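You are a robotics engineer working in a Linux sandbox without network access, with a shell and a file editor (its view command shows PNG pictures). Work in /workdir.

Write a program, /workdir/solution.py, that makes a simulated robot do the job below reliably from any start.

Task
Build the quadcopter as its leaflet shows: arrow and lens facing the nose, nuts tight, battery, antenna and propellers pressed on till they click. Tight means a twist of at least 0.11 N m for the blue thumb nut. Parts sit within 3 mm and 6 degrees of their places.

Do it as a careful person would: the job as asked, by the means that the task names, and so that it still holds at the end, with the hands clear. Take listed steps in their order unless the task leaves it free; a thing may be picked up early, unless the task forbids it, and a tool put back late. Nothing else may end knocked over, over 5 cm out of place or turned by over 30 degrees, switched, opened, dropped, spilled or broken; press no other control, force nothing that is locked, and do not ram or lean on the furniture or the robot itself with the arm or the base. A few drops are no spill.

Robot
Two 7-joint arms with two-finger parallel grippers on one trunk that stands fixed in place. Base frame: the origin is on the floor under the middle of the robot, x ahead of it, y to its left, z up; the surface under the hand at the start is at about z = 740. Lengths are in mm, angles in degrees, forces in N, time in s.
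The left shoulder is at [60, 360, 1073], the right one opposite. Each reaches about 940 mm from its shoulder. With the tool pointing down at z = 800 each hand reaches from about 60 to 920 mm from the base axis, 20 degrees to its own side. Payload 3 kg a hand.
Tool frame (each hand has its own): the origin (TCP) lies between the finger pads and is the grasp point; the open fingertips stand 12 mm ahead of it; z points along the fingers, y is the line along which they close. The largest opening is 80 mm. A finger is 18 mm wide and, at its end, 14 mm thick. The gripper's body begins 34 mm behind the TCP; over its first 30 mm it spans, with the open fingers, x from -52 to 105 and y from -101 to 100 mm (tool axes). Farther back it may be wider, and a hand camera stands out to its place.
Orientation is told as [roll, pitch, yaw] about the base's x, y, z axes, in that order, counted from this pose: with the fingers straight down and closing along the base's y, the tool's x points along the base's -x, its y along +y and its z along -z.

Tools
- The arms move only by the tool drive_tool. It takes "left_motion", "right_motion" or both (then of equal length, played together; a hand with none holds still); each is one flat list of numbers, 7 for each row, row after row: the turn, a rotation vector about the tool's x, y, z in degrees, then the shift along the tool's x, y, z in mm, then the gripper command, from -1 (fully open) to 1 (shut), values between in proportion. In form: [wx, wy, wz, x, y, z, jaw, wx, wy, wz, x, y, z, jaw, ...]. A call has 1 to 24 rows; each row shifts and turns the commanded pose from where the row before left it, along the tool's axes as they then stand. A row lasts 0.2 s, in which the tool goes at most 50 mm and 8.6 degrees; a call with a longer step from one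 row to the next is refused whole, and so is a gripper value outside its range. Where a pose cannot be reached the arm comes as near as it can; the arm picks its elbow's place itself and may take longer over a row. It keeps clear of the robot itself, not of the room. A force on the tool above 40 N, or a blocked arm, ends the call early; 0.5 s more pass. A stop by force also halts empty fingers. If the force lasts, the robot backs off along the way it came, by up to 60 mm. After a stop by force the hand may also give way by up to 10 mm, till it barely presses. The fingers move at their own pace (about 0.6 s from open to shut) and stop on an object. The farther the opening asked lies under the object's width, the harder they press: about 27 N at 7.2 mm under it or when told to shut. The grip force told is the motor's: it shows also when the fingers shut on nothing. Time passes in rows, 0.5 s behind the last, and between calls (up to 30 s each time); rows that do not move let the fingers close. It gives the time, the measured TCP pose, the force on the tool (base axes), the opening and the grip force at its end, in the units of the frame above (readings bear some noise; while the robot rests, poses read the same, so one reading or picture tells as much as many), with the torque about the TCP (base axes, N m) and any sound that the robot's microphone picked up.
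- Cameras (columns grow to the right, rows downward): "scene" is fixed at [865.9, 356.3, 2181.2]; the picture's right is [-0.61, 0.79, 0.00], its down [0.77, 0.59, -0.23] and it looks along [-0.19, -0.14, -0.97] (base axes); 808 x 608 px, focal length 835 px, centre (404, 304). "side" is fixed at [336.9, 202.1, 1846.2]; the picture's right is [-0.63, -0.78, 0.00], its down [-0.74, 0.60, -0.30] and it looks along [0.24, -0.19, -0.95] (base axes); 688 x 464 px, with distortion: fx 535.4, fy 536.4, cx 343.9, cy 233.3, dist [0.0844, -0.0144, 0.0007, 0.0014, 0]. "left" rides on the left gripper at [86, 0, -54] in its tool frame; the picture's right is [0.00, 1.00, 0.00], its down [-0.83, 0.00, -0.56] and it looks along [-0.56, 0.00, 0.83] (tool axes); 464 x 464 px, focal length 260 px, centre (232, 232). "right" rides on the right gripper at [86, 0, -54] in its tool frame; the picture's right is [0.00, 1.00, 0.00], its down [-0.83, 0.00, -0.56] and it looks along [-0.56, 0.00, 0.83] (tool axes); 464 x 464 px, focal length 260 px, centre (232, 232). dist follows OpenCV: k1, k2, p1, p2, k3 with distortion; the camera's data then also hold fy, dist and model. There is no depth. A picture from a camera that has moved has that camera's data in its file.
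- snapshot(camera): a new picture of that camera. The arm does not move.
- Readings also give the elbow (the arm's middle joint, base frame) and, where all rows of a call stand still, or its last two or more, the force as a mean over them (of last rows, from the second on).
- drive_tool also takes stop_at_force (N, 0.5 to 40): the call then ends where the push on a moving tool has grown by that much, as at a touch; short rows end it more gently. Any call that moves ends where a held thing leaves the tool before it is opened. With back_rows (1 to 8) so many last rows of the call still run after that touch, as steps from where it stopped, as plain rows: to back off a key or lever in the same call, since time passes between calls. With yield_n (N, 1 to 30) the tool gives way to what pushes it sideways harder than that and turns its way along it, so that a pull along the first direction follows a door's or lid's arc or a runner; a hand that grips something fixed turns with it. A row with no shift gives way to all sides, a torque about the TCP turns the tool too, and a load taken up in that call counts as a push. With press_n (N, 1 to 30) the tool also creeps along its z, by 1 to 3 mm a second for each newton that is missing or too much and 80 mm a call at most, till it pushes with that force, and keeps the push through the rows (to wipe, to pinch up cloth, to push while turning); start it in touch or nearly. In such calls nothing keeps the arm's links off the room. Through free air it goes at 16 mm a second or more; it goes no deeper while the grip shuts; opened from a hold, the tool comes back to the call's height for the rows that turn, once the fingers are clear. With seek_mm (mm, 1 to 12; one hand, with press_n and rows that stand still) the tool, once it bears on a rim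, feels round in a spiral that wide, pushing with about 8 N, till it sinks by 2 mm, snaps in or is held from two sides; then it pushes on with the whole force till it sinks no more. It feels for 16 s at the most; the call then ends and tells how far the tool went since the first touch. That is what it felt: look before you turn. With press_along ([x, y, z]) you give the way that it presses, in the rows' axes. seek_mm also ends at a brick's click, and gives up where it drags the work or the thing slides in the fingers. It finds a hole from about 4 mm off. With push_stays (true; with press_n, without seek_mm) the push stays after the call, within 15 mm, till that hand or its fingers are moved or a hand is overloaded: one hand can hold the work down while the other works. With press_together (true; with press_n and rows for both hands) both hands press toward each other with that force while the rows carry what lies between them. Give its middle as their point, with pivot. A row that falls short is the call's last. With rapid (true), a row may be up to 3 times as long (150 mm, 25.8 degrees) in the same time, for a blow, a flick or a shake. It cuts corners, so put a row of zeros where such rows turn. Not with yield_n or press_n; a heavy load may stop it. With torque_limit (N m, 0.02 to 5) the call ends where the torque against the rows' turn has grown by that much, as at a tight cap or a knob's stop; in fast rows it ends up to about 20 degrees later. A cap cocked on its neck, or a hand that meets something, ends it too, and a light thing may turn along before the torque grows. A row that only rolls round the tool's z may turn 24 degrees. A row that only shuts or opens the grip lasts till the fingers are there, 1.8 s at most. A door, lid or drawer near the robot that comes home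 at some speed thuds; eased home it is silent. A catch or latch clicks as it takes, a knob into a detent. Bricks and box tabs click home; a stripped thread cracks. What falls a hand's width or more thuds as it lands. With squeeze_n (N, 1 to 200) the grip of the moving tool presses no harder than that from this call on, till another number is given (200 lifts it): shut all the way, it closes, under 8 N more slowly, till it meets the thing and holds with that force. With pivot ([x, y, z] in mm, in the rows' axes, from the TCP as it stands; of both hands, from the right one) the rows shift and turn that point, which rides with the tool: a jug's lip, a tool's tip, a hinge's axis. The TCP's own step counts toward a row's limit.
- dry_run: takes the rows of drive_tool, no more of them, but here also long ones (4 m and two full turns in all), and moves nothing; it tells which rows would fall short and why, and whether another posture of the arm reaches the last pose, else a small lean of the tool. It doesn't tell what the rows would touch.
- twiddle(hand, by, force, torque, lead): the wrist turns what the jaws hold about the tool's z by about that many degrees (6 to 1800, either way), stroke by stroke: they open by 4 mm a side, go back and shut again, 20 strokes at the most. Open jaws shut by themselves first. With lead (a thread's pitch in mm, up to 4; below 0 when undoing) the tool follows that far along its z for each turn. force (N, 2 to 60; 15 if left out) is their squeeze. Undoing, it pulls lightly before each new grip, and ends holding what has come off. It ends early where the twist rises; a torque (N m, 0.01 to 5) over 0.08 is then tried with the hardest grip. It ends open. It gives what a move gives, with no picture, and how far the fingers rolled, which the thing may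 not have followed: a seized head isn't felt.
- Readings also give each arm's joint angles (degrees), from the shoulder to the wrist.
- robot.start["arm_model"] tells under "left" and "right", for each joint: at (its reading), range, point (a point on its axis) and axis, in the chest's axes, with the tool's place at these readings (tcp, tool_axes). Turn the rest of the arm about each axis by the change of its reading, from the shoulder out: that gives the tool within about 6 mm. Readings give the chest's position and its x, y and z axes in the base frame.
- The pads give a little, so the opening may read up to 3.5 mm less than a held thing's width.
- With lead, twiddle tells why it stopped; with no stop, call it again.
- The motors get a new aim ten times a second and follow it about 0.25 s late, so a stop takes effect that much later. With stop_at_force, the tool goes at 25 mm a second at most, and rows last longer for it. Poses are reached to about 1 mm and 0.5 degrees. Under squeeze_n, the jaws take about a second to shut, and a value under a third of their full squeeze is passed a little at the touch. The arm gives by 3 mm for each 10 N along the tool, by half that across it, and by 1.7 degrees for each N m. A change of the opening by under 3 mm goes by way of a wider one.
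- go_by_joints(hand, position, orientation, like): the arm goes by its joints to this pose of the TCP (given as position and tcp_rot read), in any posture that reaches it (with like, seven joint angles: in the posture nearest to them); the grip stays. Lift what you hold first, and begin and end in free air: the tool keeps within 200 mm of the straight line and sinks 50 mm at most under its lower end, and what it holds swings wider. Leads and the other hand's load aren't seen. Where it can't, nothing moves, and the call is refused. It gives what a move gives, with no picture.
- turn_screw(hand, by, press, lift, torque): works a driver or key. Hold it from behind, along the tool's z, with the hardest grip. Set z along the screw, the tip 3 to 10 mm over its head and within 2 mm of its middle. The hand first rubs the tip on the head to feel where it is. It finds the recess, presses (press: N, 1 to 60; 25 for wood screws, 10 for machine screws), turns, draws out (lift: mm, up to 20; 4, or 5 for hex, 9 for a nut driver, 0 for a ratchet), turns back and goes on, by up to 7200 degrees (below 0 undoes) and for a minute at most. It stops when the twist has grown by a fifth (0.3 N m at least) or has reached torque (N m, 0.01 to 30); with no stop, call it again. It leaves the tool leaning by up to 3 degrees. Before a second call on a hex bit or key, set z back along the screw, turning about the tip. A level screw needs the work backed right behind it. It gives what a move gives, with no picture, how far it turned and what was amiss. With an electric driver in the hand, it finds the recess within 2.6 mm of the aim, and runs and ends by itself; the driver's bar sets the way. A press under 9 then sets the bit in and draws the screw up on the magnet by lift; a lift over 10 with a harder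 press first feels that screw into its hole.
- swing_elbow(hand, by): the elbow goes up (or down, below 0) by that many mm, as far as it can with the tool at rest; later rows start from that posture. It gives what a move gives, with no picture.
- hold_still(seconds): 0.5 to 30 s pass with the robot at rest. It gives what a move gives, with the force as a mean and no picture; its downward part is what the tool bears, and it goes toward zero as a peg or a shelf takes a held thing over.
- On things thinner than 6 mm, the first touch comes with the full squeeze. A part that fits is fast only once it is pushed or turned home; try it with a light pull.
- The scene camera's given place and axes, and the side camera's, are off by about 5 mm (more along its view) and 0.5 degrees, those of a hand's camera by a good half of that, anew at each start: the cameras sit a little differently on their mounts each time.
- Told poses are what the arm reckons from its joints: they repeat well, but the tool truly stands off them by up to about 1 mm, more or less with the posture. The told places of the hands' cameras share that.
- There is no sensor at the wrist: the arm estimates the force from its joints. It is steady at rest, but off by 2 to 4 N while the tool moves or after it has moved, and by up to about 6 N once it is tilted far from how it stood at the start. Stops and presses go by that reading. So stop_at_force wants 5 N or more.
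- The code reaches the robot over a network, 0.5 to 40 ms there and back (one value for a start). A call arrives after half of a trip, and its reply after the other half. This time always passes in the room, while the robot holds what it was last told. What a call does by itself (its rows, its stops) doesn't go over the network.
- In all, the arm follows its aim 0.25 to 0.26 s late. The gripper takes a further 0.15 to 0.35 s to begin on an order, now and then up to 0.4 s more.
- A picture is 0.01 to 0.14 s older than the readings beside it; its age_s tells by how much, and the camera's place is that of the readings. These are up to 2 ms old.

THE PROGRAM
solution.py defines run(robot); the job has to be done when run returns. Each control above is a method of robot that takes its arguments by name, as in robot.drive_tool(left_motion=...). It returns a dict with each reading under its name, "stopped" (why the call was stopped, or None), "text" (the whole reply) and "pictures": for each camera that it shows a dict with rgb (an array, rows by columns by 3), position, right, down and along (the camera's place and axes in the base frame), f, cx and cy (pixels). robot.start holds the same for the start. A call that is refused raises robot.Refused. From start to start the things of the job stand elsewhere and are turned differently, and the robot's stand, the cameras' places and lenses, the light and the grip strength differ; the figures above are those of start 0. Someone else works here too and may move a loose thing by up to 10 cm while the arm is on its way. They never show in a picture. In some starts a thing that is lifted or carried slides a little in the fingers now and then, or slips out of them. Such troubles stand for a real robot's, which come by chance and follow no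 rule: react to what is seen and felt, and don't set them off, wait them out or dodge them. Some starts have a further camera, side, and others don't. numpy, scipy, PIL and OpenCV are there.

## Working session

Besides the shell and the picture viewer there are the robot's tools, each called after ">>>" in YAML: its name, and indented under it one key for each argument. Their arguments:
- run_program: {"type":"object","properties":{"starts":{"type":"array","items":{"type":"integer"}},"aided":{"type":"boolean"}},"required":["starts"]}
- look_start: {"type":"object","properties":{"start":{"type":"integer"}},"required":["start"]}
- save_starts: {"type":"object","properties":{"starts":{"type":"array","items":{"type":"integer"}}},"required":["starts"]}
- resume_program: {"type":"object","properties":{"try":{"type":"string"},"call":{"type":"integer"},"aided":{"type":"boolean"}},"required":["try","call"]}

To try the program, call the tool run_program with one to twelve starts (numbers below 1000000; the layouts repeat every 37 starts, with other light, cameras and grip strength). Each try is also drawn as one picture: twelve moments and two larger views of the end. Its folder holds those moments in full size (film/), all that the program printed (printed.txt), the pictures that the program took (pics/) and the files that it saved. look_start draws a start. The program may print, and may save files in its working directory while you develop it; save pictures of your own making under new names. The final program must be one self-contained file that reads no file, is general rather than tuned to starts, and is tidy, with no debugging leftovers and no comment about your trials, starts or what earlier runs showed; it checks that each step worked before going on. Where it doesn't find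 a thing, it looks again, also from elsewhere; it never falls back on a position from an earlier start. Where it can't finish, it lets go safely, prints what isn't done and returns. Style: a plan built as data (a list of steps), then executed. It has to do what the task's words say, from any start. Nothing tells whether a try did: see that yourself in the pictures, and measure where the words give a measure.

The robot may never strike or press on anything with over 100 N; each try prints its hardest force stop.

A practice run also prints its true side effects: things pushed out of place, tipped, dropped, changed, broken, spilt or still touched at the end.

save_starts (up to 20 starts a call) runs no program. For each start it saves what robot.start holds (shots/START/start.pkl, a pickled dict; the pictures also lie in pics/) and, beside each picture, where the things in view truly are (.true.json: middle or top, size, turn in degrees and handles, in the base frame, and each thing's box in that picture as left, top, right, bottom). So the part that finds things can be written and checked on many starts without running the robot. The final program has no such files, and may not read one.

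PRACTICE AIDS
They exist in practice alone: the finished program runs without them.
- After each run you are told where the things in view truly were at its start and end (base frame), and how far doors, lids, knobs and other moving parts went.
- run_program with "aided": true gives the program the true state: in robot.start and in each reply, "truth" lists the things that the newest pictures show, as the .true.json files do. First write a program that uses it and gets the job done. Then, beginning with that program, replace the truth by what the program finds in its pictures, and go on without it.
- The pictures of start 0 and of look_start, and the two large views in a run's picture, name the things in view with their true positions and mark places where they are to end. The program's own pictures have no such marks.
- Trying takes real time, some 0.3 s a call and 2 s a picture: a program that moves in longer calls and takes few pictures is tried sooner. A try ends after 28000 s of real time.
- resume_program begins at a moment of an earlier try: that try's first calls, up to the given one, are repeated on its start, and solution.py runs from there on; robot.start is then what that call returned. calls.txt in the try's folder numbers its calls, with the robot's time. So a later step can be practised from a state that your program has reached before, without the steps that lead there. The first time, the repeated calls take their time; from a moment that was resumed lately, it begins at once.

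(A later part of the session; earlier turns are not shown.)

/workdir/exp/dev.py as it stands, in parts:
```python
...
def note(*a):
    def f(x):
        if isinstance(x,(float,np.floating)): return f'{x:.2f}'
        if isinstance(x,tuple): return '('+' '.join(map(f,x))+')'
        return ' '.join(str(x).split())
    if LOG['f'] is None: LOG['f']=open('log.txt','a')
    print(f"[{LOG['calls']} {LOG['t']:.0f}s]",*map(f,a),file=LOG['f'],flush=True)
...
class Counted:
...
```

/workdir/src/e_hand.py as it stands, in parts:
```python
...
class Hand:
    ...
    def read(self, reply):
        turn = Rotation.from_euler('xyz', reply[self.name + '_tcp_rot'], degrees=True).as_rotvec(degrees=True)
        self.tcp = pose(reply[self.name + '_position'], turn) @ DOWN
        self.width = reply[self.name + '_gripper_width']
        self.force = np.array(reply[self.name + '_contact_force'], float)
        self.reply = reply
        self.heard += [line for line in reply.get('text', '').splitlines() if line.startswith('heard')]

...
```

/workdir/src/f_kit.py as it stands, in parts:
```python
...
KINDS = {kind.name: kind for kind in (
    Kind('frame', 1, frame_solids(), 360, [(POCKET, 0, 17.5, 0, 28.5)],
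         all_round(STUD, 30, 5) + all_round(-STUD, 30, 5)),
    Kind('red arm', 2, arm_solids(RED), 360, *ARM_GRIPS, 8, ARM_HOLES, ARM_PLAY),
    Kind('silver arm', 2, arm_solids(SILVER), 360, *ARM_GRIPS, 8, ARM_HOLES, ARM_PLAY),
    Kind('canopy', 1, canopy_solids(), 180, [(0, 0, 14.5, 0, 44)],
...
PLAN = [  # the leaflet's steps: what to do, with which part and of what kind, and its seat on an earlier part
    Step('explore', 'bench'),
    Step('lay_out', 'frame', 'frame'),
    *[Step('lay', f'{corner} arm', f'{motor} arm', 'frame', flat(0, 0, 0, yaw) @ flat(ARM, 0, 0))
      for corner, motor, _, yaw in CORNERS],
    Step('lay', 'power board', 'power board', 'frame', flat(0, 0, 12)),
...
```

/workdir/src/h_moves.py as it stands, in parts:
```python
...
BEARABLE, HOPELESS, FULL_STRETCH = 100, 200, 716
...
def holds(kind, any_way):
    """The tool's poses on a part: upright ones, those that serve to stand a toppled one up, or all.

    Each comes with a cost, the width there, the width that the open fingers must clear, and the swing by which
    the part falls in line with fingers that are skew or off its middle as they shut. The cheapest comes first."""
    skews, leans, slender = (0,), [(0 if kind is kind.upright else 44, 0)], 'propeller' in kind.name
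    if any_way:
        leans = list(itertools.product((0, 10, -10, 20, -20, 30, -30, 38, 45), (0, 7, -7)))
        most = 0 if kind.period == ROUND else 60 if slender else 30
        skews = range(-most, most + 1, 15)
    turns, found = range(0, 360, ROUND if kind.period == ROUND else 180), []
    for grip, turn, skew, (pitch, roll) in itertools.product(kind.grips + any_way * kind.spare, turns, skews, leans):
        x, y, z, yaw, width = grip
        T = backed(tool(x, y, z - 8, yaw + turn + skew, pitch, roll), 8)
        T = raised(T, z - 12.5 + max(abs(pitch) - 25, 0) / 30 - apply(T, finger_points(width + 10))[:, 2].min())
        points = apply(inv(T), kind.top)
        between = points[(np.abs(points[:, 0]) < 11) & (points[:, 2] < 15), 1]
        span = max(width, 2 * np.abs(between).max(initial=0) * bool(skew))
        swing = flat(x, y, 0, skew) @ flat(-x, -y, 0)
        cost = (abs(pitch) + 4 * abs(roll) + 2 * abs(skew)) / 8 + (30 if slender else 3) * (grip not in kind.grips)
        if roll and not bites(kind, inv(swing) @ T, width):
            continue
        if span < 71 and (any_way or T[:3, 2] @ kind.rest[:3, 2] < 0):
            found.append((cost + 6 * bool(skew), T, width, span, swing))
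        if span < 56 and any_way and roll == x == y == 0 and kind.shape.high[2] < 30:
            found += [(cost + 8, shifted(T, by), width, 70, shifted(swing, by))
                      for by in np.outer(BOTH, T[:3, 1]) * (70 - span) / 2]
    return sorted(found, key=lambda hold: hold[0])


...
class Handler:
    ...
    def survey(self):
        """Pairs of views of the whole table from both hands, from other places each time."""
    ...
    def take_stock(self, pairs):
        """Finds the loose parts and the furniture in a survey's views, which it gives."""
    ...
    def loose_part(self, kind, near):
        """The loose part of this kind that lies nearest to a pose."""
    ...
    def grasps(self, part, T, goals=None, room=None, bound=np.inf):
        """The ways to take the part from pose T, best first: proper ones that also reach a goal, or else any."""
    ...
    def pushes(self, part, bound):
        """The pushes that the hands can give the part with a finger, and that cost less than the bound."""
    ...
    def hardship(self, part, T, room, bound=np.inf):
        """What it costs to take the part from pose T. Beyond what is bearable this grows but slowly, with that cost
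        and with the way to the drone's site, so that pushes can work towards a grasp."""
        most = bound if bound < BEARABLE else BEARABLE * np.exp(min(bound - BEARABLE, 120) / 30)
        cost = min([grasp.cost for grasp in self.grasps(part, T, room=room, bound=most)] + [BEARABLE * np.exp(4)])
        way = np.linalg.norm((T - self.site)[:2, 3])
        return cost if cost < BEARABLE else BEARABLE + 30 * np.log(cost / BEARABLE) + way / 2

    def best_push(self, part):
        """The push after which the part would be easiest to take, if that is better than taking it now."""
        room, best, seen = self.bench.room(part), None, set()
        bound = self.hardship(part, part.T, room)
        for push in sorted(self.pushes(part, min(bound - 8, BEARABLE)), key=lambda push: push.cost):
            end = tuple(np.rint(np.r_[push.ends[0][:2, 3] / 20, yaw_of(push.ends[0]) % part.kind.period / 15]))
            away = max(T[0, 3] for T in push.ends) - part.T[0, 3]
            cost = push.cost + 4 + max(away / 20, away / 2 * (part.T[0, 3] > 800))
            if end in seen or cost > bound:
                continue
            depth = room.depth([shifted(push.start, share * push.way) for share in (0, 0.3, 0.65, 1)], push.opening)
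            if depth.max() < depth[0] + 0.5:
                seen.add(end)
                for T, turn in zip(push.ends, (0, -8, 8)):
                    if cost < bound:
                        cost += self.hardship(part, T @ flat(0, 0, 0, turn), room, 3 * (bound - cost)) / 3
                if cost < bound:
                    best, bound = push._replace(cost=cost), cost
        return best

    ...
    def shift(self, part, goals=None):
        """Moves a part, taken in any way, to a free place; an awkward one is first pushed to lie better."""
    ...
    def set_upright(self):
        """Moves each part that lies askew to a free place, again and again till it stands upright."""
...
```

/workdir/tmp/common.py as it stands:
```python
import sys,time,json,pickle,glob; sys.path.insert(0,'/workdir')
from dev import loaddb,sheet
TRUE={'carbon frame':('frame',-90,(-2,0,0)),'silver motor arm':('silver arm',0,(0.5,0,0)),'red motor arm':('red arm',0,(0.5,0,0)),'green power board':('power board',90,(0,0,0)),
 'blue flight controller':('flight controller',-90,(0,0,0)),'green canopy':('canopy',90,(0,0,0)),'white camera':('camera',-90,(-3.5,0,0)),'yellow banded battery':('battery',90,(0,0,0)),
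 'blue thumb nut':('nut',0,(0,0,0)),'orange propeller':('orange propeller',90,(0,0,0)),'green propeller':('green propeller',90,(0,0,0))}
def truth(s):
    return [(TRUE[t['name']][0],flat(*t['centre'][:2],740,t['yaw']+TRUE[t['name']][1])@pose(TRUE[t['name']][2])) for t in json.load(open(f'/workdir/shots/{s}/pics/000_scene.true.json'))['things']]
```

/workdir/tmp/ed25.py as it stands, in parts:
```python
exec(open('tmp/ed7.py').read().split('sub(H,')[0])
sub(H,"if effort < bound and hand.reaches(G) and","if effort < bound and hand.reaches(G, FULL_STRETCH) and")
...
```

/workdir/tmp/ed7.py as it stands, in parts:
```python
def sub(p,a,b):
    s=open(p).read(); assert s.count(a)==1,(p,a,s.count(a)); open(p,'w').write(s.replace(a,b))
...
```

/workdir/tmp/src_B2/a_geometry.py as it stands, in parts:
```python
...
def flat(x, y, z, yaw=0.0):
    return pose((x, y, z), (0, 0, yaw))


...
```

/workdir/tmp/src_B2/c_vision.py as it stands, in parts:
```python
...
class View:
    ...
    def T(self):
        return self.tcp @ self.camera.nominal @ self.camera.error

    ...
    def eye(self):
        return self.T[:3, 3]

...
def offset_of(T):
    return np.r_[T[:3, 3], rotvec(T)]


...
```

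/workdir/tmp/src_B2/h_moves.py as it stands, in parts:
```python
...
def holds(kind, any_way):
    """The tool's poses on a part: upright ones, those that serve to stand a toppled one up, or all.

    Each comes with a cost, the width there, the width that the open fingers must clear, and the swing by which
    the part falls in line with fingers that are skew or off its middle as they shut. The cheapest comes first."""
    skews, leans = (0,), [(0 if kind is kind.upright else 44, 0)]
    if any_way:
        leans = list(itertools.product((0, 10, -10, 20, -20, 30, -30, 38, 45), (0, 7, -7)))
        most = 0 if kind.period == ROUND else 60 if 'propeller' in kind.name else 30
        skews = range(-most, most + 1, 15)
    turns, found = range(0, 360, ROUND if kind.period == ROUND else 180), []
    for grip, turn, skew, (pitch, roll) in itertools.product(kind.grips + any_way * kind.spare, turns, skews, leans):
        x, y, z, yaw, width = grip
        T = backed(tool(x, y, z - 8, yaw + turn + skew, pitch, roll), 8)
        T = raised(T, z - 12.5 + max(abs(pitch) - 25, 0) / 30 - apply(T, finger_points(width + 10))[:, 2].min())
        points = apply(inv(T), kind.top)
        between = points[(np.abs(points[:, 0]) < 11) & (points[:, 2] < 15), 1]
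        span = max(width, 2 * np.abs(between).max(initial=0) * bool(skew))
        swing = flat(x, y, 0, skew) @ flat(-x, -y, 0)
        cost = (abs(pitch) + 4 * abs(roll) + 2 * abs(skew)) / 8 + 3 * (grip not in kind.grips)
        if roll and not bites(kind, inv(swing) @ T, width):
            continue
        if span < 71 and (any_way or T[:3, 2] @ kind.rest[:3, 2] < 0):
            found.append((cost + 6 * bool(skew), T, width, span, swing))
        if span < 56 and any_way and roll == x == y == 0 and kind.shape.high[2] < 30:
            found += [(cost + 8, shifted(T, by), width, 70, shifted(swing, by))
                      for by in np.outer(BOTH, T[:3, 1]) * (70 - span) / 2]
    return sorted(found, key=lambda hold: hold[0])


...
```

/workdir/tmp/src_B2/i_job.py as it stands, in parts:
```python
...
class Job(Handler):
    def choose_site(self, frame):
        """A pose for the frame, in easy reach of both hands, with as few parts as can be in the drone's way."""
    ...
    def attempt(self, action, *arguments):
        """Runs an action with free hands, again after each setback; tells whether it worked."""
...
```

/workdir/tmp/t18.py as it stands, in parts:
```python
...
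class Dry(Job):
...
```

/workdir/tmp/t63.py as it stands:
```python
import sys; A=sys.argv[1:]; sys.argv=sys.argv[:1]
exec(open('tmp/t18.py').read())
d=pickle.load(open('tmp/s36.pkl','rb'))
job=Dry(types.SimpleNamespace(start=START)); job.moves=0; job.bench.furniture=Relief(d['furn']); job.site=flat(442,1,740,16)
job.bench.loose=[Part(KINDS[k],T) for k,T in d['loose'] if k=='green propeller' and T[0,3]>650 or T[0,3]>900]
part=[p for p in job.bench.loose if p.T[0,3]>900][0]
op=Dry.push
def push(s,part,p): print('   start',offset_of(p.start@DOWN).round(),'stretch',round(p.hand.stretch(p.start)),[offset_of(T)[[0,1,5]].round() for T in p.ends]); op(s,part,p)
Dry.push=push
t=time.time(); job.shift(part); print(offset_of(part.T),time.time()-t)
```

```bash
cd /workdir && cat build.py; ls -t exp | head -5; cat exp/$(ls -t exp | head -1); sed -n 255,306p src/i_job.py; ls tmp/worlds
```

```text
"""build.py [extra files...]: concatenates src/*.py (+ extras) into solution.py"""
import glob,sys
files=sorted(glob.glob('/workdir/src/*.py'))+sys.argv[1:]
open('/workdir/solution.py','w').write(''.join(open(f).read() for f in files))
print('built',len(files),'files')
e20.py
cfg.json
e11.py
drop.py
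e10.py


def run(robot):
    job=Job(robot); h=job.hands[1]
    together(job.hands,[x.parking for x in job.hands])
    def pose_at(yaw,pitch,want,z=860):
        lo,hi=600,1200
        for _ in range(30):
            m=(lo+hi)/2; T=tool(m,-350,z,yaw,pitch)
            lo,hi=(m,hi) if h.stretch(T)<want else (lo,m)
        return T
    h.go(tool(600,-380,1000,0,0))
    for yaw,pitch in ((180,45),(160,50),(195,45),(0,-30),(-20,-30)):
        for want in (706,710,713,716,719,722):
            T=pose_at(yaw,pitch,want,756)
            step=inv(h.aim)@T
            try:
                ps=h.path(h.aim,T,60)
                ps=ps[::max(len(ps)//20+1,1)]+[T]
                r=robot.dry_run(right_motion=h.rows(ps))
                print(yaw,pitch,want,round(h.spin(T)),T[:3,3].round(),r['text'][:330].replace('\n',' | '))
            except Exception as e: print('ERR',e)
    for yaw,pitch in ((180,45),):
        h.go(tool(700,-385,950,yaw,pitch))
        for want in (660,690,706,710,713,716,719):
            T=shifted(pose_at(yaw,pitch,want,770),(0,-35,0))
            if T[0,3]>958: continue
            h.go(T,step=8,still=3,stop_at_force=10); print('drive',want,T[:3,3].round(1),offset_of(inv(T)@h.tcp).round(1),h.force,h.reply['right_joint angles'],h.reply['text'][:200].replace('\n',' | '))
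        amiss = [name for name, part in self.bench.built.items()
                 if part.base and len(supports.get(name, ())) > 30 and not sits(part, supports[name], 0.2)]
        for name in pressed.keys() & amiss:
            del self.bench.built[name]
        if amiss:
            raise Setback('not at its place: ' + ', '.join(amiss))

    # ---- running the plan

    def attempt(self, action, *arguments):
        """Runs an action with free hands, again after each setback; tells whether it worked."""
        self.setbacks = 0
        while self.setbacks < 12:
            try:
                self.free_hands()
                action(*arguments)
                return True
            except Exception as setback:
                note('', isinstance(setback, Setback) or 'SETBACK ' + traceback.format_exc()[-900:])
                print('Setback:', setback)
                note('SETBACK', setback)
                self.setbacks += 1
                self.in_doubt = isinstance(setback, Blocked) or self.setbacks % 2 == 0
        return False

    def perform(self, step):
        """Does a step of the plan; first stands up what has fallen and, when in doubt, looks the table over."""
        self.set_upright()
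        if self.in_doubt and self.site is not None:
            self.take_stock(self.survey())
        self.in_doubt = False
        getattr(self, step.action)(step)

    def withdraw(self):
        for hand in self.hands:
            self.park(hand)

    def execute(self, plan):
        """Runs the steps in their order and takes the hands away, empty; gives the steps that are not done."""
        left = list(plan)
        while left and self.attempt(self.perform, left[0]):
            left.pop(0)
        self.attempt(self.withdraw)
        return left


def run(robot):
    left = Job(robot).execute(PLAN)
    if left:
        print('Not done:', ', '.join(f'{step.action} {step.name}' for step in left))
    else:
        print('The quadcopter is built.')
1.pkl
10.pkl
11.pkl
12.pkl
13.pkl
14.pkl
15.pkl
16.pkl
17.pkl
18.pkl
19.pkl
2.pkl
20.pkl
21.pkl
22.pkl
23.pkl
25.pkl
3.pkl
4.pkl
5.pkl
6.pkl
7.pkl
8.pkl
9.pkl
```

```bash
cd /workdir && cat exp/e11.py | head -30; grep -n "def note" -A6 -r src exp build.py final.py | head -30; sed -n 1,110p src/i_job.py
```

```text
T0=time.time()
def run(robot):
    "explores, stands a toppled antenna up, then drops some parts and recovers them"
    job=Job(Counted(robot,robot.start)); rng=np.random.default_rng(int(robot.start['left_position'][0]*977))
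    try:
        job.attempt(job.explore,PLAN[0]); save(job,'explore'); note('FOUND',len(job.bench.loose))
        frame=job.loose_part(KINDS['frame'],np.eye(4)); job.site=job.choose_site(frame)[0]
        def ready(name):
            part=job.loose_part(KINDS[name],job.site)
            if part.kind is not part.kind.upright: job.stand_up(job.fetch(part)[0])
        if any(p.kind is not p.kind.upright for p in job.bench.loose):
            note('STEP','antenna'); note('DONE' if job.attempt(ready,'antenna') else 'LEFT','antenna'); save(job,'antenna')
        for name in rng.permutation(CFG['names'])[:CFG['most']]:
            note('STEP','drop',name); box=[]
            def grab():
                part=job.loose_part(KINDS[name],job.site); hand=job.fetch(part)[0]; box.append(hand)
            if not job.attempt(grab): note('LEFT grab'); continue
            hand=box[-1]; T=job.free_place(hand)
            job.travel(hand,raised(T@inv(hand.in_hand),rng.uniform(50,130))@pose(rot=(0,rng.uniform(-15,15),0)))
            hand.set_jaws(hand.grip_width+10); hand.go(hand.aim,still=4); note('SETBACK injected',name,hand.tcp[:3,3])
            r=job.hands[0].robot.snapshot(camera='scene'); t=r.get('truth') or []; t=t['things'] if isinstance(t,dict) else t
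            note('SETBACK truth',[(x['centre'],x.get('tilt')) for x in t if name.replace(' arm',' motor') in x['name']])
            note('DONE' if job.attempt(ready,name) else 'LEFT',name,[(p.T[:3,3].round(),round(tilt_of(p.T))) for p in job.bench.loose if p.kind.name==name]); save(job,name)
        job.attempt(job.withdraw); note('END',time.process_time(),time.time()-T0)
    except Exception: note(traceback.format_exc()); print(traceback.format_exc()[-400:])
exp/dev.py:7:def note(*a):
exp/dev.py-8-    def f(x):
exp/dev.py-9-        if isinstance(x,(float,np.floating)): return f'{x:.2f}'
exp/dev.py-10-        if isinstance(x,tuple): return '('+' '.join(map(f,x))+')'
exp/dev.py-11-        return ' '.join(str(x).split())
exp/dev.py-12-    if LOG['f'] is None: LOG['f']=open('log.txt','a')
exp/dev.py-13-    print(f"[{LOG['calls']} {LOG['t']:.0f}s]",*map(f,a),file=LOG['f'],flush=True)


# ---------------------------------------------------------------- the job

PITCH, RUN_DOWN = 0.8, 2070


def snapped(hand):
    return any(word in sound for sound in hand.heard for word in ('snap', 'click'))


def sits(part, support, least):
    """Whether a part of the drone is seen at its seat."""
    return len(support) > 10 and support.mean() > least and np.linalg.norm(part.misfit[:3]) < 2.5


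class Job(Handler):
    def choose_site(self, frame):
        """A pose for the frame, in easy reach of both hands, with as few parts as can be in the drone's way."""
        places = grid(np.arange(370.0, 620, 10), np.arange(-180.0, 181, 10)).reshape(-1, 3)[:, :2]
        elbow_room = np.min([np.linalg.norm(places - hand.shoulder[:2], axis=1) for hand in self.hands], 0)
        awkward = np.linalg.norm((places - (450, 0)) * (1, 1.3), axis=1) / 120
        awkward += np.interp(elbow_room, (440, 460, 510), (20, 1.2, 0))
        outline, feet = DRONE.top[::60, :2], DRONE.top[np.abs(DRONE.top[:, :2]).max(1) < 95][::40, :2]
        fixed = self.bench.furniture.distances()
        tall = Relief(self.bench.furniture.heights > 35).distances().at(places)
        loose = [(part, relief_of([part]).distances()) for part in self.bench.loose if part is not frame]
        options = []
        for yaw in range(0, 180, 10):
            gap = fixed.at(places[:, None] + turned(feet, yaw)).min(1)
            cost = awkward + np.maximum(230 - tall, 0) / 5 + np.maximum(32 - gap, 0)
            for part, distance in loose:
                gap = distance.at(places[:, None] + turned(outline, yaw)).min(1)
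                if part.kind.name == 'antenna':
                    gap = np.minimum(gap, distance.at(places) - 115)
                cost += (gap < 30) * (2 if part.kind.name == 'antenna' else 1) + np.maximum(55 - gap, 0) / 100
            options += [(cost.min(), flat(*places[cost.argmin()], TABLE, yaw + turn)) for turn in (0, 180)]
        best = min(cost for cost, _ in options)
        return [T for cost, T in sorted(options, key=lambda option: option[0]) if cost < best + 0.4]

    def make_room(self, part, T):
        """Moves loose parts out of the way of a part that is to go to pose T."""
        needed = Relief().add(apply(T, part.kind.top)).grown(26)
        for other in list(self.bench.loose):
            close = other.kind.name == 'antenna' and np.linalg.norm((other.T - self.site)[:2, 3]) < 140
            if other is not part and (close or needed.at(apply(other.T, other.kind.top)).any()):
                self.shift(other)

    def fetch(self, part, goals=None):
        """Takes the part properly, so that it can be put at one of the goals; gives the hand and that goal's index."""
        def arrival(hand, G, width):
            depths = [room.depth([G], width + 9, wide=wide)[0] for wide in (False, True)]
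            return 10 * depths[0] + min(depths[1], 40) / 20 + self.strain(hand, G) if hand.reaches(G) else np.inf
        for _ in range(3):
            room, ends = self.bench.room(part), goals or [part.T]
            easiest = min(arrival(hand, goal @ on_part, width) for hand in self.hands for goal in goals
                          for _, on_part, width, *_ in holds(part.kind, False)) if goals else 0
            options = [(grasp.cost + (arrival(grasp.hand, goal @ grasp.on_part, grasp.width) if goals else 0),
                        grasp, index)
                       for grasp in self.grasps(part, part.T, ends, room)[:12] for index, goal in enumerate(ends)]
            cost, grasp, index = min(options, key=lambda option: option[0], default=(np.inf, None, None))
            note('fetch', part.kind.name, part.T[:2, 3], cost, easiest, grasp and (grasp.cost, grasp.hand.name))
            if cost < easiest + 21:
                self.take(part, grasp)
                return grasp.hand, index
            self.shift(part, goals)
        raise Setback(f'no good grasp for the {part.kind.name}')

    def lay_out(self, step):
        """Moves the frame to where both hands can work all round it."""
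        frame = self.loose_part(KINDS[step.kind], np.eye(4))
        sites = self.choose_site(frame)
        ways = [(grasp.cost + np.abs(yaw_of(inv(frame.T) @ T)) / 180 + rank / 10, grasp, T)
                for grasp in self.grasps(frame, frame.T)[:30] for rank, T in enumerate(sites)
                if grasp.hand.reaches(T @ inv(grasp.swing) @ grasp.on_part)]
        if not ways:
            raise Setback('the frame is out of reach')
        _, grasp, self.site = min(ways, key=lambda way: way[0])
        note('site', offset_of(self.site), grasp.hand.name, offset_of(grasp.on_part @ DOWN), grasp.cost)
        self.make_room(frame, self.site)
        self.take(frame, grasp)
        self.set_down(grasp.hand, self.site)
        self.site = frame.T
        self.bench.loose.remove(frame)
        self.bench.built[step.name] = frame

    # ---- watching the drone

    def sight_drone(self, views):
        """Refines the poses of the drone's parts; gives the supports of their edges, or None if the drone has moved."""
        parts, fits = list(self.bench.built.values()), []
        before = [part.T for part in parts]
        for _ in range(2):
            supports = fit_together(parts, views)
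            fits.append((np.concatenate([[0], *supports]).mean(), supports, [part.T for part in parts]))
            if all(len(support) < 30 or sits(part, support, 0.35) for part, support in zip(parts[1:], supports[1:])):
                break
            for part in parts[1:]:  # glare can draw a part to a wrong edge, so the next fit starts from the seats
                part.T = part.base.T @ part.seat
        overall, supports, poses = max(fits, key=lambda result: result[0])
        note('drone', offset_of(inv(before[0]) @ poses[0]), [round(f[0], 2) for f in fits], np.array([s.mean() if len(s) else -1 for s in supports]))
        for part, T in zip(parts, poses if overall > 0.45 else before):
            part.T = T
        self.site = parts[0].T
        return dict(zip(self.bench.built, supports)) if overall > 0.45 else None

    def view_drone(self, hand, base, place):
        """Looks at the drone with the tool at a place on one of its parts, and follows it where it has moved."""
        for _ in range(3):
            if np.abs(offset_of(inv(base.T @ place) @ hand.tcp)).max() > 3:
```

```bash
cd /workdir && cat exp/dev.py | head -40; cat > exp/e21.py <<'EOF'

T0=time.time()
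def run(robot):
    "explores, then brings the far propellers near and takes them properly"
    job=Job(Counted(robot,robot.start))
    try:
        job.attempt(job.explore,PLAN[0]); note('FOUND',len(job.bench.loose))
        frame=job.loose_part(KINDS['frame'],np.eye(4)); job.site=job.choose_site(frame)[0]
        def far(): return [p for p in job.bench.loose if 'propeller' in p.kind.name and p.T[0,3]>900]
        def bring():
            job.set_upright()
            if job.in_doubt: job.take_stock(job.survey()); job.in_doubt=False
            for p in far()[:1]: job.shift(p)
        note('DONE' if job.attempt(bring) else 'LEFT',[p.T[:3,3].round() for p in job.bench.loose if 'propeller' in p.kind.name])
        job.attempt(job.withdraw); note('END',time.process_time(),time.time()-T0)
    except Exception: note(traceback.format_exc()); print(traceback.format_exc()[-400:])
EOF
python build.py exp/dev.py exp/e21.py; python - <<'EOF'
import re
s=open('tmp/lib.py').read(); print(s[:600])
EOF
(timeout 500 python tmp/t18.py 1 2 3 4 5 6 7 8 9 10 11 12 > tmp/o1.txt 2>&1 &)
```

```text
import pickle, os, json, time, traceback
np.set_printoptions(suppress=True,precision=2,linewidth=220)
CFG=json.load(open('/workdir/exp/cfg.json'))
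LOG={'calls':0,'t':0,'f':None}
def note(*a):
    def f(x):
        if isinstance(x,(float,np.floating)): return f'{x:.2f}'
        if isinstance(x,tuple): return '('+' '.join(map(f,x))+')'
        return ' '.join(str(x).split())
    if LOG['f'] is None: LOG['f']=open('log.txt','a')
    print(f"[{LOG['calls']} {LOG['t']:.0f}s]",*map(f,a),file=LOG['f'],flush=True)
def sounds(hand):
    return [l for l in hand.reply['text'].split('\n') if not l.startswith(('left','right','chest','time','stopped'))]
class Counted:
    def __init__(s,robot,start): s.r=robot; s.start=start; s.Refused=robot.Refused
    def __getattr__(s,n):
        def call(**k):
            if LOG['calls']>CFG.get('cap',1050): raise RuntimeError('CAP')
            r=getattr(s.r,n)(**k); LOG['calls']+=1; LOG['t']=r.get('time',LOG['t']); return r
        return call
def save(job,name):
    b=job.bench
    st=dict(calls=LOG['calls'],furn=b.furniture.heights,loose=[(p.kind.name+'*'*(p.kind is not p.kind.upright),p.T) for p in b.loose],built=[(n,p.kind.name,p.T) for n,p in b.built.items()],site=job.site,
      hands=[dict(tcp=h.tcp,aim=h.aim,opening=h.opening,width=h.width,force=h.force,reply={k:v for k,v in h.reply.items() if k!='pictures'},in_hand=h.in_hand,grip_width=h.grip_width,outline=h.held and {k:v for k,v in h.grip_outline.__dict__.items() if k!='view'},held=b.loose.index(h.held) if h.held else None,cam=(h.camera.nominal,h.camera.error,h.camera.gains)) for h in job.hands],start=job.hands[0].robot.start)
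    st['start']={k:({c:{kk:vv for kk,vv in p.items() if kk!='rgb'} for c,p in v.items()} if k=='pictures' else v) for k,v in st['start'].items()}
    pickle.dump(st,open(f'state_{LOG["calls"]}.pkl','wb')); note('SAVED',name)
def load(robot,path):
    st=pickle.load(open(path,'rb')); LOG['calls']=st['calls']
    job=Job(Counted(robot,st['start'])); b=job.bench
    b.furniture=Relief(st['furn']); b.loose=[Part(KINDS[k[:-1]].toppled[0] if '*' in k else KINDS[k],T) for k,T in st['loose']]; b.built={n:Part(KINDS[k],pose(T[:3,3],rotvec(T))) for n,k,T in st['built']}; job.site=st['site']
    for s in PLAN:
        if s.base and s.name in b.built:
            p=b.built[s.name]; p.base=b.built[s.base]; p.seat=min((s.seat@t for t in p.kind.twins),key=lambda S:abs(yaw_of(inv(p.base.T@S)@p.T)))
    job.surveys=1
    for h,d in zip(job.hands,st['hands']):
        h.camera.nominal,h.camera.error,h.camera.gains=d.pop('cam'); i=d.pop('held'); o=d.pop('outline',None); h.grip_outline=Outline.__new__(Outline); h.grip_outline.__dict__.update(o or {}); h.__dict__.update(d); h.held=None if i is None else b.loose[i]
    return job
_look=Hand.look
built 11 files
import glob
for f in sorted(glob.glob('/workdir/src/*.py')): exec(compile(open(f).read(),f,'exec'))
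exec(open('/workdir/tmp/common.py').read())
def overlay(view,items,box=None,scale=2,around=()):
    im=cv2.resize(np.clip(view.image,0,255).astype(np.uint8),None,fx=scale,fy=scale,interpolation=cv2.INTER_CUBIC)
    for shape,T in items:
        o=Outline(shape,T,view,around)
        if not len(o.points): continue
        px=o.project(T)[0]; s=o.support(T)
        for p,q in zip(px,s): cv2.circle(im,tuple(np.round(((p+0.5)*scale-0.5)*16).astype(int).tolist()),10,(0,255,0) if q>0.5 else (255,0,255
```

>>> run_program:
  starts: [36]
  aided: true

```text
start 36: the program ran to its end; ended at 482 s after 205 calls; force stops 0; side effects: none; picture: runs/047_start36/film.png
truly, at the start (base frame, mm): carbon frame middle [502.0, -10.0, 766.0], turned 94.0 degrees; red motor arm middle [378.0, 127.0, 760.0], turned -49.0 degrees; silver motor arm middle [598.0, 124.0, 760.0], turned 104.0 degrees; red motor arm middle [621.0, 416.0, 760.0], turned 118.0 degrees; silver motor arm middle [524.0, 251.0, 760.0], turned 9.0 degrees; green power board middle [719.0, 219.0, 748.0], turned -67.0 degrees; blue flight controller middle [747.0, 409.0, 744.0], turned 82.0 degrees; white camera middle [741.0, 14.0, 754.0], turned -108.0 degrees; green canopy middle [781.0, 329.0, 750.0], turned 113.0 degrees; orange propeller middle [936.0, -302.0, 745.0], turned -167.0 degrees; green propeller middle [530.0, -229.0, 745.0], turned -112.0 degrees; orange propeller middle [393.0, -396.0, 745.0], turned 83.0 degrees; green propeller middle [702.0, -218.0, 745.0], turned -113.0 degrees; blue thumb nut middle [705.0, -73.0, 746.0], turned 62.0 degrees; blue thumb nut middle [680.0, -148.0, 746.0], turned -154.0 degrees; yellow banded battery middle [651.0, -4.0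, 753.0], turned -72.0 degrees
truly, at the end (base frame, mm): carbon frame middle [502.0, -10.0, 766.0], turned 94.0 degrees; red motor arm middle [378.0, 127.0, 760.0], turned -49.0 degrees; silver motor arm middle [598.0, 124.0, 760.0], turned 104.0 degrees; red motor arm middle [621.0, 416.0, 760.0], turned 118.0 degrees; silver motor arm middle [524.0, 251.0, 760.0], turned 9.0 degrees; green power board middle [719.0, 219.0, 748.0], turned -67.0 degrees; blue flight controller middle [747.0, 409.0, 744.0], turned 82.0 degrees; white camera middle [741.0, 14.0, 754.0], turned -108.0 degrees; green canopy middle [781.0, 329.0, 750.0], turned 113.0 degrees; orange propeller middle [949.0, -295.0, 748.0], turned 32.0 degrees; green propeller middle [530.0, -229.0, 745.0], turned -112.0 degrees; orange propeller middle [393.0, -396.0, 745.0], turned 83.0 degrees; green propeller middle [702.0, -218.0, 745.0], turned -113.0 degrees; blue thumb nut middle [705.0, -73.0, 746.0], turned 62.0 degrees; blue thumb nut middle [680.0, -148.0, 746.0], turned -154.0 degrees; yellow banded battery middle [651.0, -4.0, 753.0], turned -72.0 degrees
Setback: a finger came down on something beside the orange propeller
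Setback: the fingers missed the orange propeller
Setback: the orange propeller is not where it was
Setback: the orange propeller has moved
Setback: a finger came down on something beside the orange propeller
Setback: a finger came down on something beside the orange propeller
Setback: a finger came down on something beside the orange propeller
Setback: the orange propeller has moved
Setback: the orange propeller has moved
Setback: the orange propeller has moved
Setback: a finger came down on something beside the orange propeller
Setback: a finger came down on something beside the orange propeller
```

```bash
cd /workdir && cp tmp/final_B.py solution.py; cut -c1-220 runs/047_start36/log.txt | grep -v "search\|^\[.*\] sight.*zzz" | head -90; cat tmp/o1.txt
```

```text
[39 55s] FOUND 17
[39 55s] push orange propeller right [ 931.78 -332.03 755.24 49.19 13.18 -142.86] 80 [-99.69 46.49 0. ] [ 17.13 -1.44 0. 0. 0. -53.68] 250.98
[44 124s] sight orange propeller [ 1.04 0.19 0.75 -0.01 -0.03 -0.15] 0.98 0.98
[46 127s] sight orange propeller [-0.16 0.17 0.44 0. 0.06 0.02] 0.97 0.96
[48 131s] down [-0.02 0.66 0.04 -0.04 -0.29 -0.16] [-2. 1.5 0.4] None
[50 138s] pushed [-99.57 45.34 0.56] [-1.5 0.7 -0.2] None
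[54 148s] push orange propeller right [ 885.29 -315.43 755.58 15.69 -27.18 58.57] 80 [-34.87 -3.05 0. ] [ -7.61 -0.01 0. 0. 0. -11.75] 59.16
[56 160s] sight orange propeller [ 1.23 0.31 0.21 0.01 -0.02 -0.2 ] 0.81 0.81
[58 163s] sight orange propeller [-0.95 -0.15 0.6 -0.01 0.04 -0.07] 0.78 0.74
[60 166s] down [ 0.35 0.11 -0.07 -0.04 -0.12 0.1 ] [-0.7 0.6 -0.5] None
[61 169s] pushed [-34.66 -2.83 0.29] [-1.6 1.7 -0.8] None
[64 175s] push orange propeller right [ 829.74 -320. 754.5 0. -0. 90. ] 80 [ 16.38 -11.47 0. ] [ 2.82 -0.29 0. 0. 0. 9.94] 72.16
[66 183s] sight orange propeller [-0.02 0.65 0.58 0. -0.14 -0.22] 0.94 0.94
[68 186s] sight orange propeller [-0.36 0.01 0.38 0. 0.02 -0.09] 0.92 0.89
[70 190s] down [-0.05 0.26 0.25 0.11 -0.12 -0.1 ] [-1.8 0.8 -0.8] None
[71 192s] pushed [ 15.74 -11.95 -0.35] [-2.1 -0.7 -1.4] None
[74 197s] shift orange propeller right [-45.9 2.83 14.69 -57.99 15.54 140. ] -30.00 66.04
[77 207s] sight orange propeller [ 0.04 1.07 0.78 -0.01 -0.09 -0.17] 0.98 0.97
[79 208s] sight orange propeller [-0.15 0.1 0.17 -0. 0.01 0.02] 0.97 0.97
[80 209s] down [ -1.98 -0.85 -85.41 -0.48 -0.07 0.13] [-2.7 1.2 0.8] None
[81 210s]  True
[81 210s] SETBACK a finger came down on something beside the orange propeller
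[108 255s] shift orange propeller right [-44.86 1.04 15.04 -3.93 -29.83 -14.65] -15.00 64.45
[111 291s] sight orange propeller [ 1.05 0.38 0.1 -0. 0. -0.31] 0.83 0.81
[113 294s] sight orange propeller [-0.99 0.37 0.68 -0.01 -0. -0.25] 0.77 0.73
[115 298s] down [ 0.23 0.02 0.36 0.17 0.41 -0.04] [-1.2 -1.1 -0.8] None
[116 299s] shut 0.40 14.40 [-0.9 -2.5 -0.8]
[118 302s]  True
[118 302s] SETBACK the fingers missed the orange propeller
[145 328s] shift orange propeller right [-46.46 1.46 14.69 -63.5 8.36 153.31] -15.00 70.94
[149 367s] sight orange propeller [-0.26 -1.28 -0.78 0.01 0. -1.9 ] 0.05 0.06
[156 385s] tumbled orange propeller [(np.float64(0.44), 0.68, array([ 952., -298., 747.]), 95), (np.float64(0.43), 0.68, array([ 952., -298., 747.]), 95), (np.float64(0.4), 0.67, array([ 946., -290., 746.]), 84)]
[156 385s]  True
[156 385s] SETBACK the orange propeller is not where it was
[156 385s] shift orange propeller right [ 41.77 1.11 5.11 -84.46 36.72 -36.72] 0.00 181.01
[159 405s] sight orange propeller [ 0.07 -0.47 0.84 -7.36 0.72 -0.58] 0.54 0.54
[159 405s]  True
[159 405s] SETBACK the orange propeller has moved
[159 405s] shift orange propeller right [ 30.13 9.2 6.05 -84.59 36.28 -36.28] 0.00 59.00
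[161 408s] sight orange propeller [ 0.06 -0.18 0.19 -1.18 -0.02 0.31] 0.49 0.49
[163 411s] sight orange propeller [ 0.15 0.65 -0.7 6.68 0.19 -1.32] 0.50 0.53
[165 414s] down [ 0.36 -1.11 -2.98 -0.06 -0. 0.13] [ 0.5 -0.4 0.8] None
[166 416s]  True
[166 416s] SETBACK a finger came down on something beside the orange propeller
[166 416s] shift orange propeller right [ 41.78 9.78 5.9 -87.56 24.51 -24.51] 0.00 122.78
[168 419s] sight orange propeller [-0.2 -0.33 0.02 -0.13 0.05 -0.15] 0.56 0.54
[170 423s] sight orange propeller [-0.1 -0.71 0.04 -0.33 -0.03 -0.73] 0.55 0.51
[172 426s] down [-0. 0.98 -3.62 -0.14 0.1 0.23] [-0.3 0.9 0.1] stopped in row 5 (right hand): the force on the tool changed by as much as was asked; the commanded pose now lies on the row's line, as far along as the tool
[173 428s]  True
[173 428s] SETBACK a finger came down on something beside the orange propeller
[173 428s] shift orange propeller right [ 51.45 0.32 5.09 -84.99 34.95 -34.95] 0.00 349.70
[175 430s] sight orange propeller [-0.56 -0.44 0.63 -4.94 -0.28 0.78] 0.53 0.53
[177 433s] sight orange propeller [ 0.88 1.15 0.16 -1.86 -0.01 1.03] 0.49 0.51
[178 435s] down [ 0.24 -0.45 -13.63 -0.37 0.35 -0.06] [-1. -0.4 0.5] stopped in row 4 (right hand): the force on the tool changed by as much as was asked; the commanded pose now lies on the row's line, as far along as th
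[179 437s]  True
[179 437s] SETBACK a finger came down on something beside the orange propeller
[179 437s] shift orange propeller right [ 30.13 9.2 6.05 -84.59 36.28 -36.28] 0.00 67.37
[181 440s] sight orange propeller [ 0.15 -0.22 -0.01 0.99 0.01 1.02] 0.51 0.50
[183 443s] sight orange propeller [-0.24 0.3 -0.69 6.22 0.02 -2.37] 0.49 0.50
[183 443s]  True
[183 443s] SETBACK the orange propeller has moved
[183 443s] shift orange propeller right [ 51.45 0.32 5.09 -84.99 34.95 -34.95] 0.00 418.51
[185 446s] sight orange propeller [-0.62 -0.65 0.35 -4.86 -0.15 0.22] 0.54 0.54
[187 449s] sight orange propeller [ 0.77 0.57 0.38 -2.6 0.12 1.33] 0.50 0.51
[187 449s]  True
[187 449s] SETBACK the orange propeller has moved
[187 449s] shift orange propeller right [ 41.88 9.92 5.9 -87.37 25.41 -25.41] 0.00 73.52
[189 452s] sight orange propeller [-0.11 -0.48 -0.32 5.48 -0.06 -0.78] 0.48 0.48
[191 456s] sight orange propeller [-0.09 0.57 -0.36 2.03 0.14 -1.28] 0.49 0.50
[191 456s]  True
[191 456s] SETBACK the orange propeller has moved
[191 456s] shift orange propeller right [ 16.57 4.88 4.6 -84.99 34.95 -34.95] 0.00 434.53
[193 458s] sight orange propeller [ 0.31 0.55 0.36 -2.6 -0.04 2.16] 0.50 0.51
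[195 461s] sight orange propeller [-0.29 -0.86 -0.36 0.56 -0.03 -1.97] 0.50 0.46
[196 463s] down [ 0.08 -1.26 -18.82 -0.19 -0.74 0.43] [-2.5 -1.8 1.4] None
[197 464s]  True
[197 464s] SETBACK a finger came down on something beside the orange propeller
[197 464s] shift orange propeller right [ 51.45 0.32 5.09 -84.99 34.95 -34.95] 0.00 507.20
[199 467s] sight orange propeller [-0.34 -0.42 0.53 -3.92 -0.27 1.07] 0.54 0.54
[201 470s] sight orange propeller [ 0.52 -0.31 0.15 -1.21 0.19 1.11] 0.47 0.46
[202 472s] down [ 0.58 0.09 -14.1 -0.52 0.02 -0.21] [-0.6 -0.2 0.9] stopped in row 4 (right hand): the force on the tool changed by as much as was asked; the commanded pose now lies on the row's line, as far along as the
[203 474s]  True
[203 474s] SETBACK a finger came down on something beside the orange propeller
[203 474s] LEFT [array([ 394., -396., 740.]), array([ 530., -230., 740.]), array([ 702., -218., 740.]), array([ 951., -297., 746.])]
[205 482s] END 157.89 494.83
1 17
    put rear right propeller depth 3.2
    site [ 500. -100.] moves 6 cpu 16
2 17
    site [370.  10.] moves 3 cpu 5
3 17
    push green propeller [ 812. -271.] cost 12 lean 15 open 80 [-13. -48.   0.] [ 3.  3.  0.  0.  0. 39.]
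    site [390.  10.] moves 3 cpu 25
4 17
    push canopy [859. 404.] cost 21 lean 30 open 80 [-25.  25.   0.] [ 7. -9.  0.  0.  0. -8.]
    take canopy [853. 413.] left cost 13.0 depth 0.0 stretch 698 lean 29 skew 0 open 79 [0. 0.] 120
    push orange propeller [ 846. -487.] cost 37 lean 29 open 0 [-22. -27.   0.] [-18.   1.   0.   0.   0. -20.]
    take orange propeller [ 828. -488.] right cost 20.0 depth 0.0 stretch 701 lean 7 skew 0 open 23 [0. 0.] -49
    push green propeller [ 703. -454.] cost 9 lean 15 open 80 [ 3. 35.  0.] [  7.  21.   0.   0.   0. -40.]
    site [550.  40.] moves 8 cpu 165
5 17
    take nut [ 858. -351.] right cost 17.3 depth 0.0 stretch 709 lean 7 skew 0 open 32 [0. 0.] 110
    push orange propeller [ 782. -166.] cost 10 lean 30 open 80 [-45.  21.   0.] [ 23.  34.   0.   0.   0. -55.]
    site [450.   0.] moves 7 cpu 42
6 17
    take antenna [ 867. -260.] right cost 20.6 depth 0.0 stretch 692 lean 21 skew 15 open 30 [ 1. -6.] -60
    down antenna [ 500. -200.] depth 0.0 True lean 44 [-0.    0.69 -0.72]
    push green propeller [781. -65.] cost 12 lean 15 open 80 [-61. -43.   0.] [-21.  54.   0.   0.   0. -60.]
    site [450.   0.] moves 9 cpu 64
7 17
    take canopy [898. 198.] left cost 13.3 depth 0.0 stretch 702 lean 30 skew 0 open 79 [0. 0.] 11
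    site [470. -50.] moves 7 cpu 10
8 17
    site [410.   0.] moves 4 cpu 6
9 17
    site [450.   0.] moves 5 cpu 13
10 17
    down antenna [ 600. -120.] depth 0.0 True lean 44 [-0.35  0.6  -0.72]
    push orange propeller [ 627. -333.] cost 10 lean 15 open 0 [-103.  -38.    0.] [-86.  21.   0.   0.   0. -43.]
    site [450.  10.] moves 5 cpu 43
11 17
    push flight controller [914. 428.] cost 15 lean 30 open 80 [-100.   46.    0.] [-60.  80.   0.   0.   0. -14.]
    take camera [ 917. -178.] right cost 43.9 depth 0.0 stretch 706 lean 45 skew 29 open 48 [ 0. -2.] 158
    down camera [640. 120.] depth 0.0 True lean 45 [ 0.55  0.46 -0.7 ]
    site [450.   0.] moves 8 cpu 34
12 17
    site [ 500. -130.] moves 6 cpu 8
```

View /workdir/runs/047_start36/film.png

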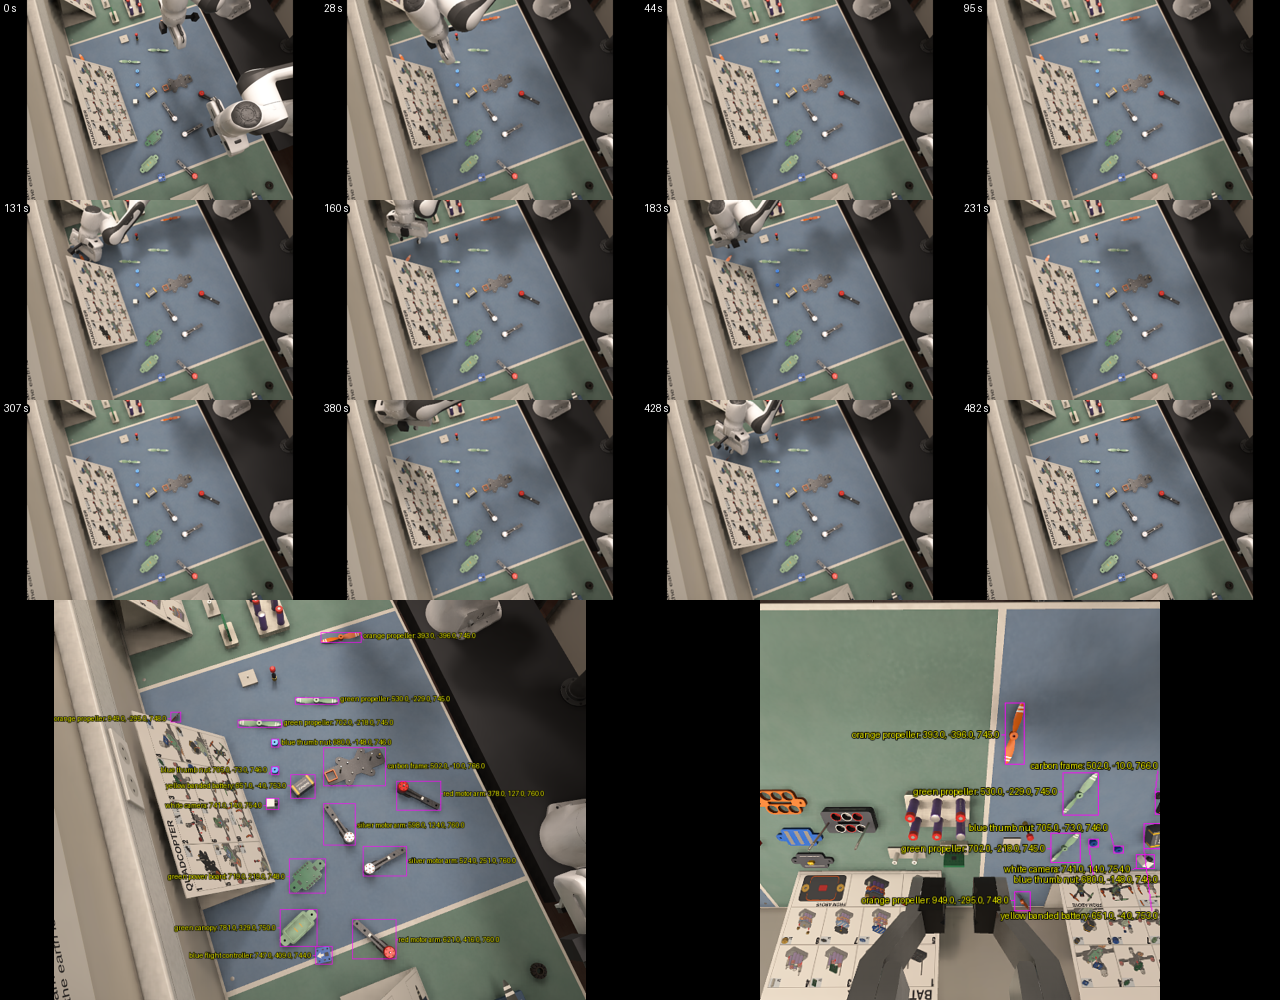

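```bash
cd /workdir && cp tmp/src_B2/f_kit.py src/f_kit.py && cat > tmp/ed26.py <<'EOF'
exec(open('tmp/ed7.py').read().split('sub(H,')[0])
sub(H,"""    skews, leans, slender = (0,), [(0 if kind is kind.upright else 44, 0)], 'propeller' in kind.name
""","""    skews, leans = (0,), [(0 if kind is kind.upright else 44, 0)]
""")
sub(H,"60 if slender else 30","60 if 'propeller' in kind.name else 30")
sub(H,"+ (30 if slender else 3) * (grip not in kind.grips)","+ 3 * (grip not in kind.grips)")
EOF
python tmp/ed26.py; diff -r src tmp/src_B2; cat > tmp/t68.py <<'EOF'
exec(open('tmp/t63.py').read().split('t=time.time(); job.shift')[0])
part.T=flat(*map(float,A[:2]),740,float(A[2]))
for _ in range(2):
    try: t=time.time(); job.shift(part); print(offset_of(part.T),time.time()-t); break
    except Exception as e: print('EXC',type(e).__name__,offset_of(part.T),time.time()-t,flush=True)
EOF
(timeout 75 python -u tmp/t68.py 937 -290 40 > tmp/o1.txt 2>&1 &) ; timeout 75 python -u tmp/t68.py 939 -302 103; cat tmp/o1.txt
```

```text
diff -r src/e_hand.py tmp/src_B2/e_hand.py
73c73
<     def reaches(self, T, most=710):
---
>     def reaches(self, T):
76c76
<         return ahead and abs(self.spin(T)) < 170 and 200 < self.stretch(T) < most and self.leans_well(T)
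---
>         return ahead and abs(self.spin(T)) < 170 and 200 < self.stretch(T) < 710 and self.leans_well(T)
diff -r src/h_moves.py tmp/src_B2/h_moves.py
7c7
< BEARABLE, HOPELESS, FULL_STRETCH = 100, 200, 716
---
> BEARABLE, HOPELESS = 100, 200
378c378
<         stretch = np.interp(hand.stretch(G), (600, 690, 710, FULL_STRETCH), (0, 2, 9, 30))
---
>         stretch = np.interp(hand.stretch(G), (600, 690, 710), (0, 2, 9))
390c390
<             if not (hand.reaches(G, FULL_STRETCH) and hand.reaches(backed(G, 100))):
---
>             if not (hand.reaches(G) and hand.reaches(backed(G, 100))):
414c414
<             if effort < bound and hand.reaches(G, FULL_STRETCH) and hand.reaches(approach[-1]):
---
>             if effort < bound and hand.reaches(G) and hand.reaches(approach[-1]):
426c426
<                        if push.hand.reaches(shifted(push.start, push.way), FULL_STRETCH)
---
>                        if push.hand.reaches(shifted(push.start, push.way))
   start [ 895. -390.  755.  -49.   13.  143.] stretch 679 [array([ 940., -301.,  132.]), array([ 940., -301.,  132.]), array([ 940., -299.,  132.])]
    push orange propeller [ 939. -302.] cost 452 lean 37 open 80 [32. 15.  0.] [ 1. -2.  0.  0.  0. 29.]
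EXC AttributeError [ 940.3  -300.57  740.      0.      0.    131.97] 23.222649097442627
EXC AttributeError [ 940.3  -300.57  740.      0.      0.    131.97] 11.964526176452637
   start [ 884. -301.  756.   10.  -29.   39.] stretch 685 [array([ 924., -297.,   15.]), array([ 936., -290.,   24.]), array([ 934., -292.,   21.])]
    push orange propeller [ 937. -290.] cost 319 lean 30 open 80 [-34.   9.   0.] [-14.   3.   0.   0.   0. -25.]
```

```bash
cd /workdir && cat > tmp/ed27.py <<'EOF'
exec(open('tmp/ed7.py').read().split('sub(H,')[0])
sub(H,"""        bound = self.hardship(part, part.T, room)
        for push in sorted(self.pushes(part, min(bound - 8, BEARABLE)), key=lambda push: push.cost):
""","""        bound = self.hardship(part, part.T, room)
        weight = 1 if bound < BEARABLE else 0.2
        for push in sorted(self.pushes(part, min(bound - 8, BEARABLE)), key=lambda push: push.cost):
""")
sub(H,"cost = push.cost + 4 + max(","cost = weight * push.cost + 4 + max(")
EOF
python tmp/ed27.py; cat > tmp/t69.py <<'EOF'
exec(open('tmp/t63.py').read().split('op=Dry.push')[0])
room=job.bench.room(part)
for x,y in ((937,-288),(925,-297)):
    print(x,y,[(yaw,round(min([g.cost for g in job.grasps(part,flat(x,y,740,yaw),room=room)]+[9999]))) for yaw in range(0,180,10)],flush=True)
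EOF
(timeout 75 python -u tmp/t69.py > tmp/o2.txt 2>&1 &) ; timeout 100 python -u tmp/t68.py 939 -302 103; cat tmp/o2.txt tmp/o1.txt
```

```text
   start [ 895. -390.  755.  -49.   13.  143.] stretch 679 [array([ 940., -301.,  132.]), array([ 940., -301.,  132.]), array([ 940., -299.,  132.])]
    push orange propeller [ 939. -302.] cost 448 lean 37 open 80 [32. 15.  0.] [ 1. -2.  0.  0.  0. 29.]
EXC AttributeError [ 940.3  -300.57  740.      0.      0.    131.97] 23.814869165420532
EXC AttributeError [ 940.3  -300.57  740.      0.      0.    131.97] 8.955668449401855
937 -288 [(0, 384), (10, 376), (20, 272), (30, 383), (40, 632), (50, 396), (60, 639), (70, 643), (80, 442), (90, 657), (100, 3933), (110, 3303), (120, 2734), (130, 2029), (140, 638), (150, 634), (160, 383), (170, 275)]
925 -297 [(0, 102), (10, 112), (20, 37), (30, 102), (40, 44), (50, 153), (60, 158), (70, 44), (80, 118), (90, 285), (100, 3421), (110, 2897), (120, 1975), (130, 621), (140, 378), (150, 285), (160, 104), (170, 108)]
   start [ 884. -301.  756.   10.  -29.   39.] stretch 685 [array([ 924., -297.,   15.]), array([ 936., -290.,   24.]), array([ 934., -292.,   21.])]
    push orange propeller [ 937. -290.] cost 319 lean 30 open 80 [-34.   9.   0.] [-14.   3.   0.   0.   0. -25.]
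   start [ 894. -293.  756.   13.  -28.   49.] stretch 704 [array([ 901., -300.,   -5.]), array([ 923., -296.,    1.]), array([ 908., -299.,   -3.])]
    push orange propeller [ 924. -297.] cost 45 lean 30 open 80 [-75.   7.   0.] [-23.   3.   0.   0.   0. -21.]
    take orange propeller [ 912. -322.] right cost 26.0 depth 0.0 stretch 688 lean 37 skew 29 open 80 [ 12. -21.] 157
[ 620. -120.  740.    0.    0.   30.] 63.9892783164978
```

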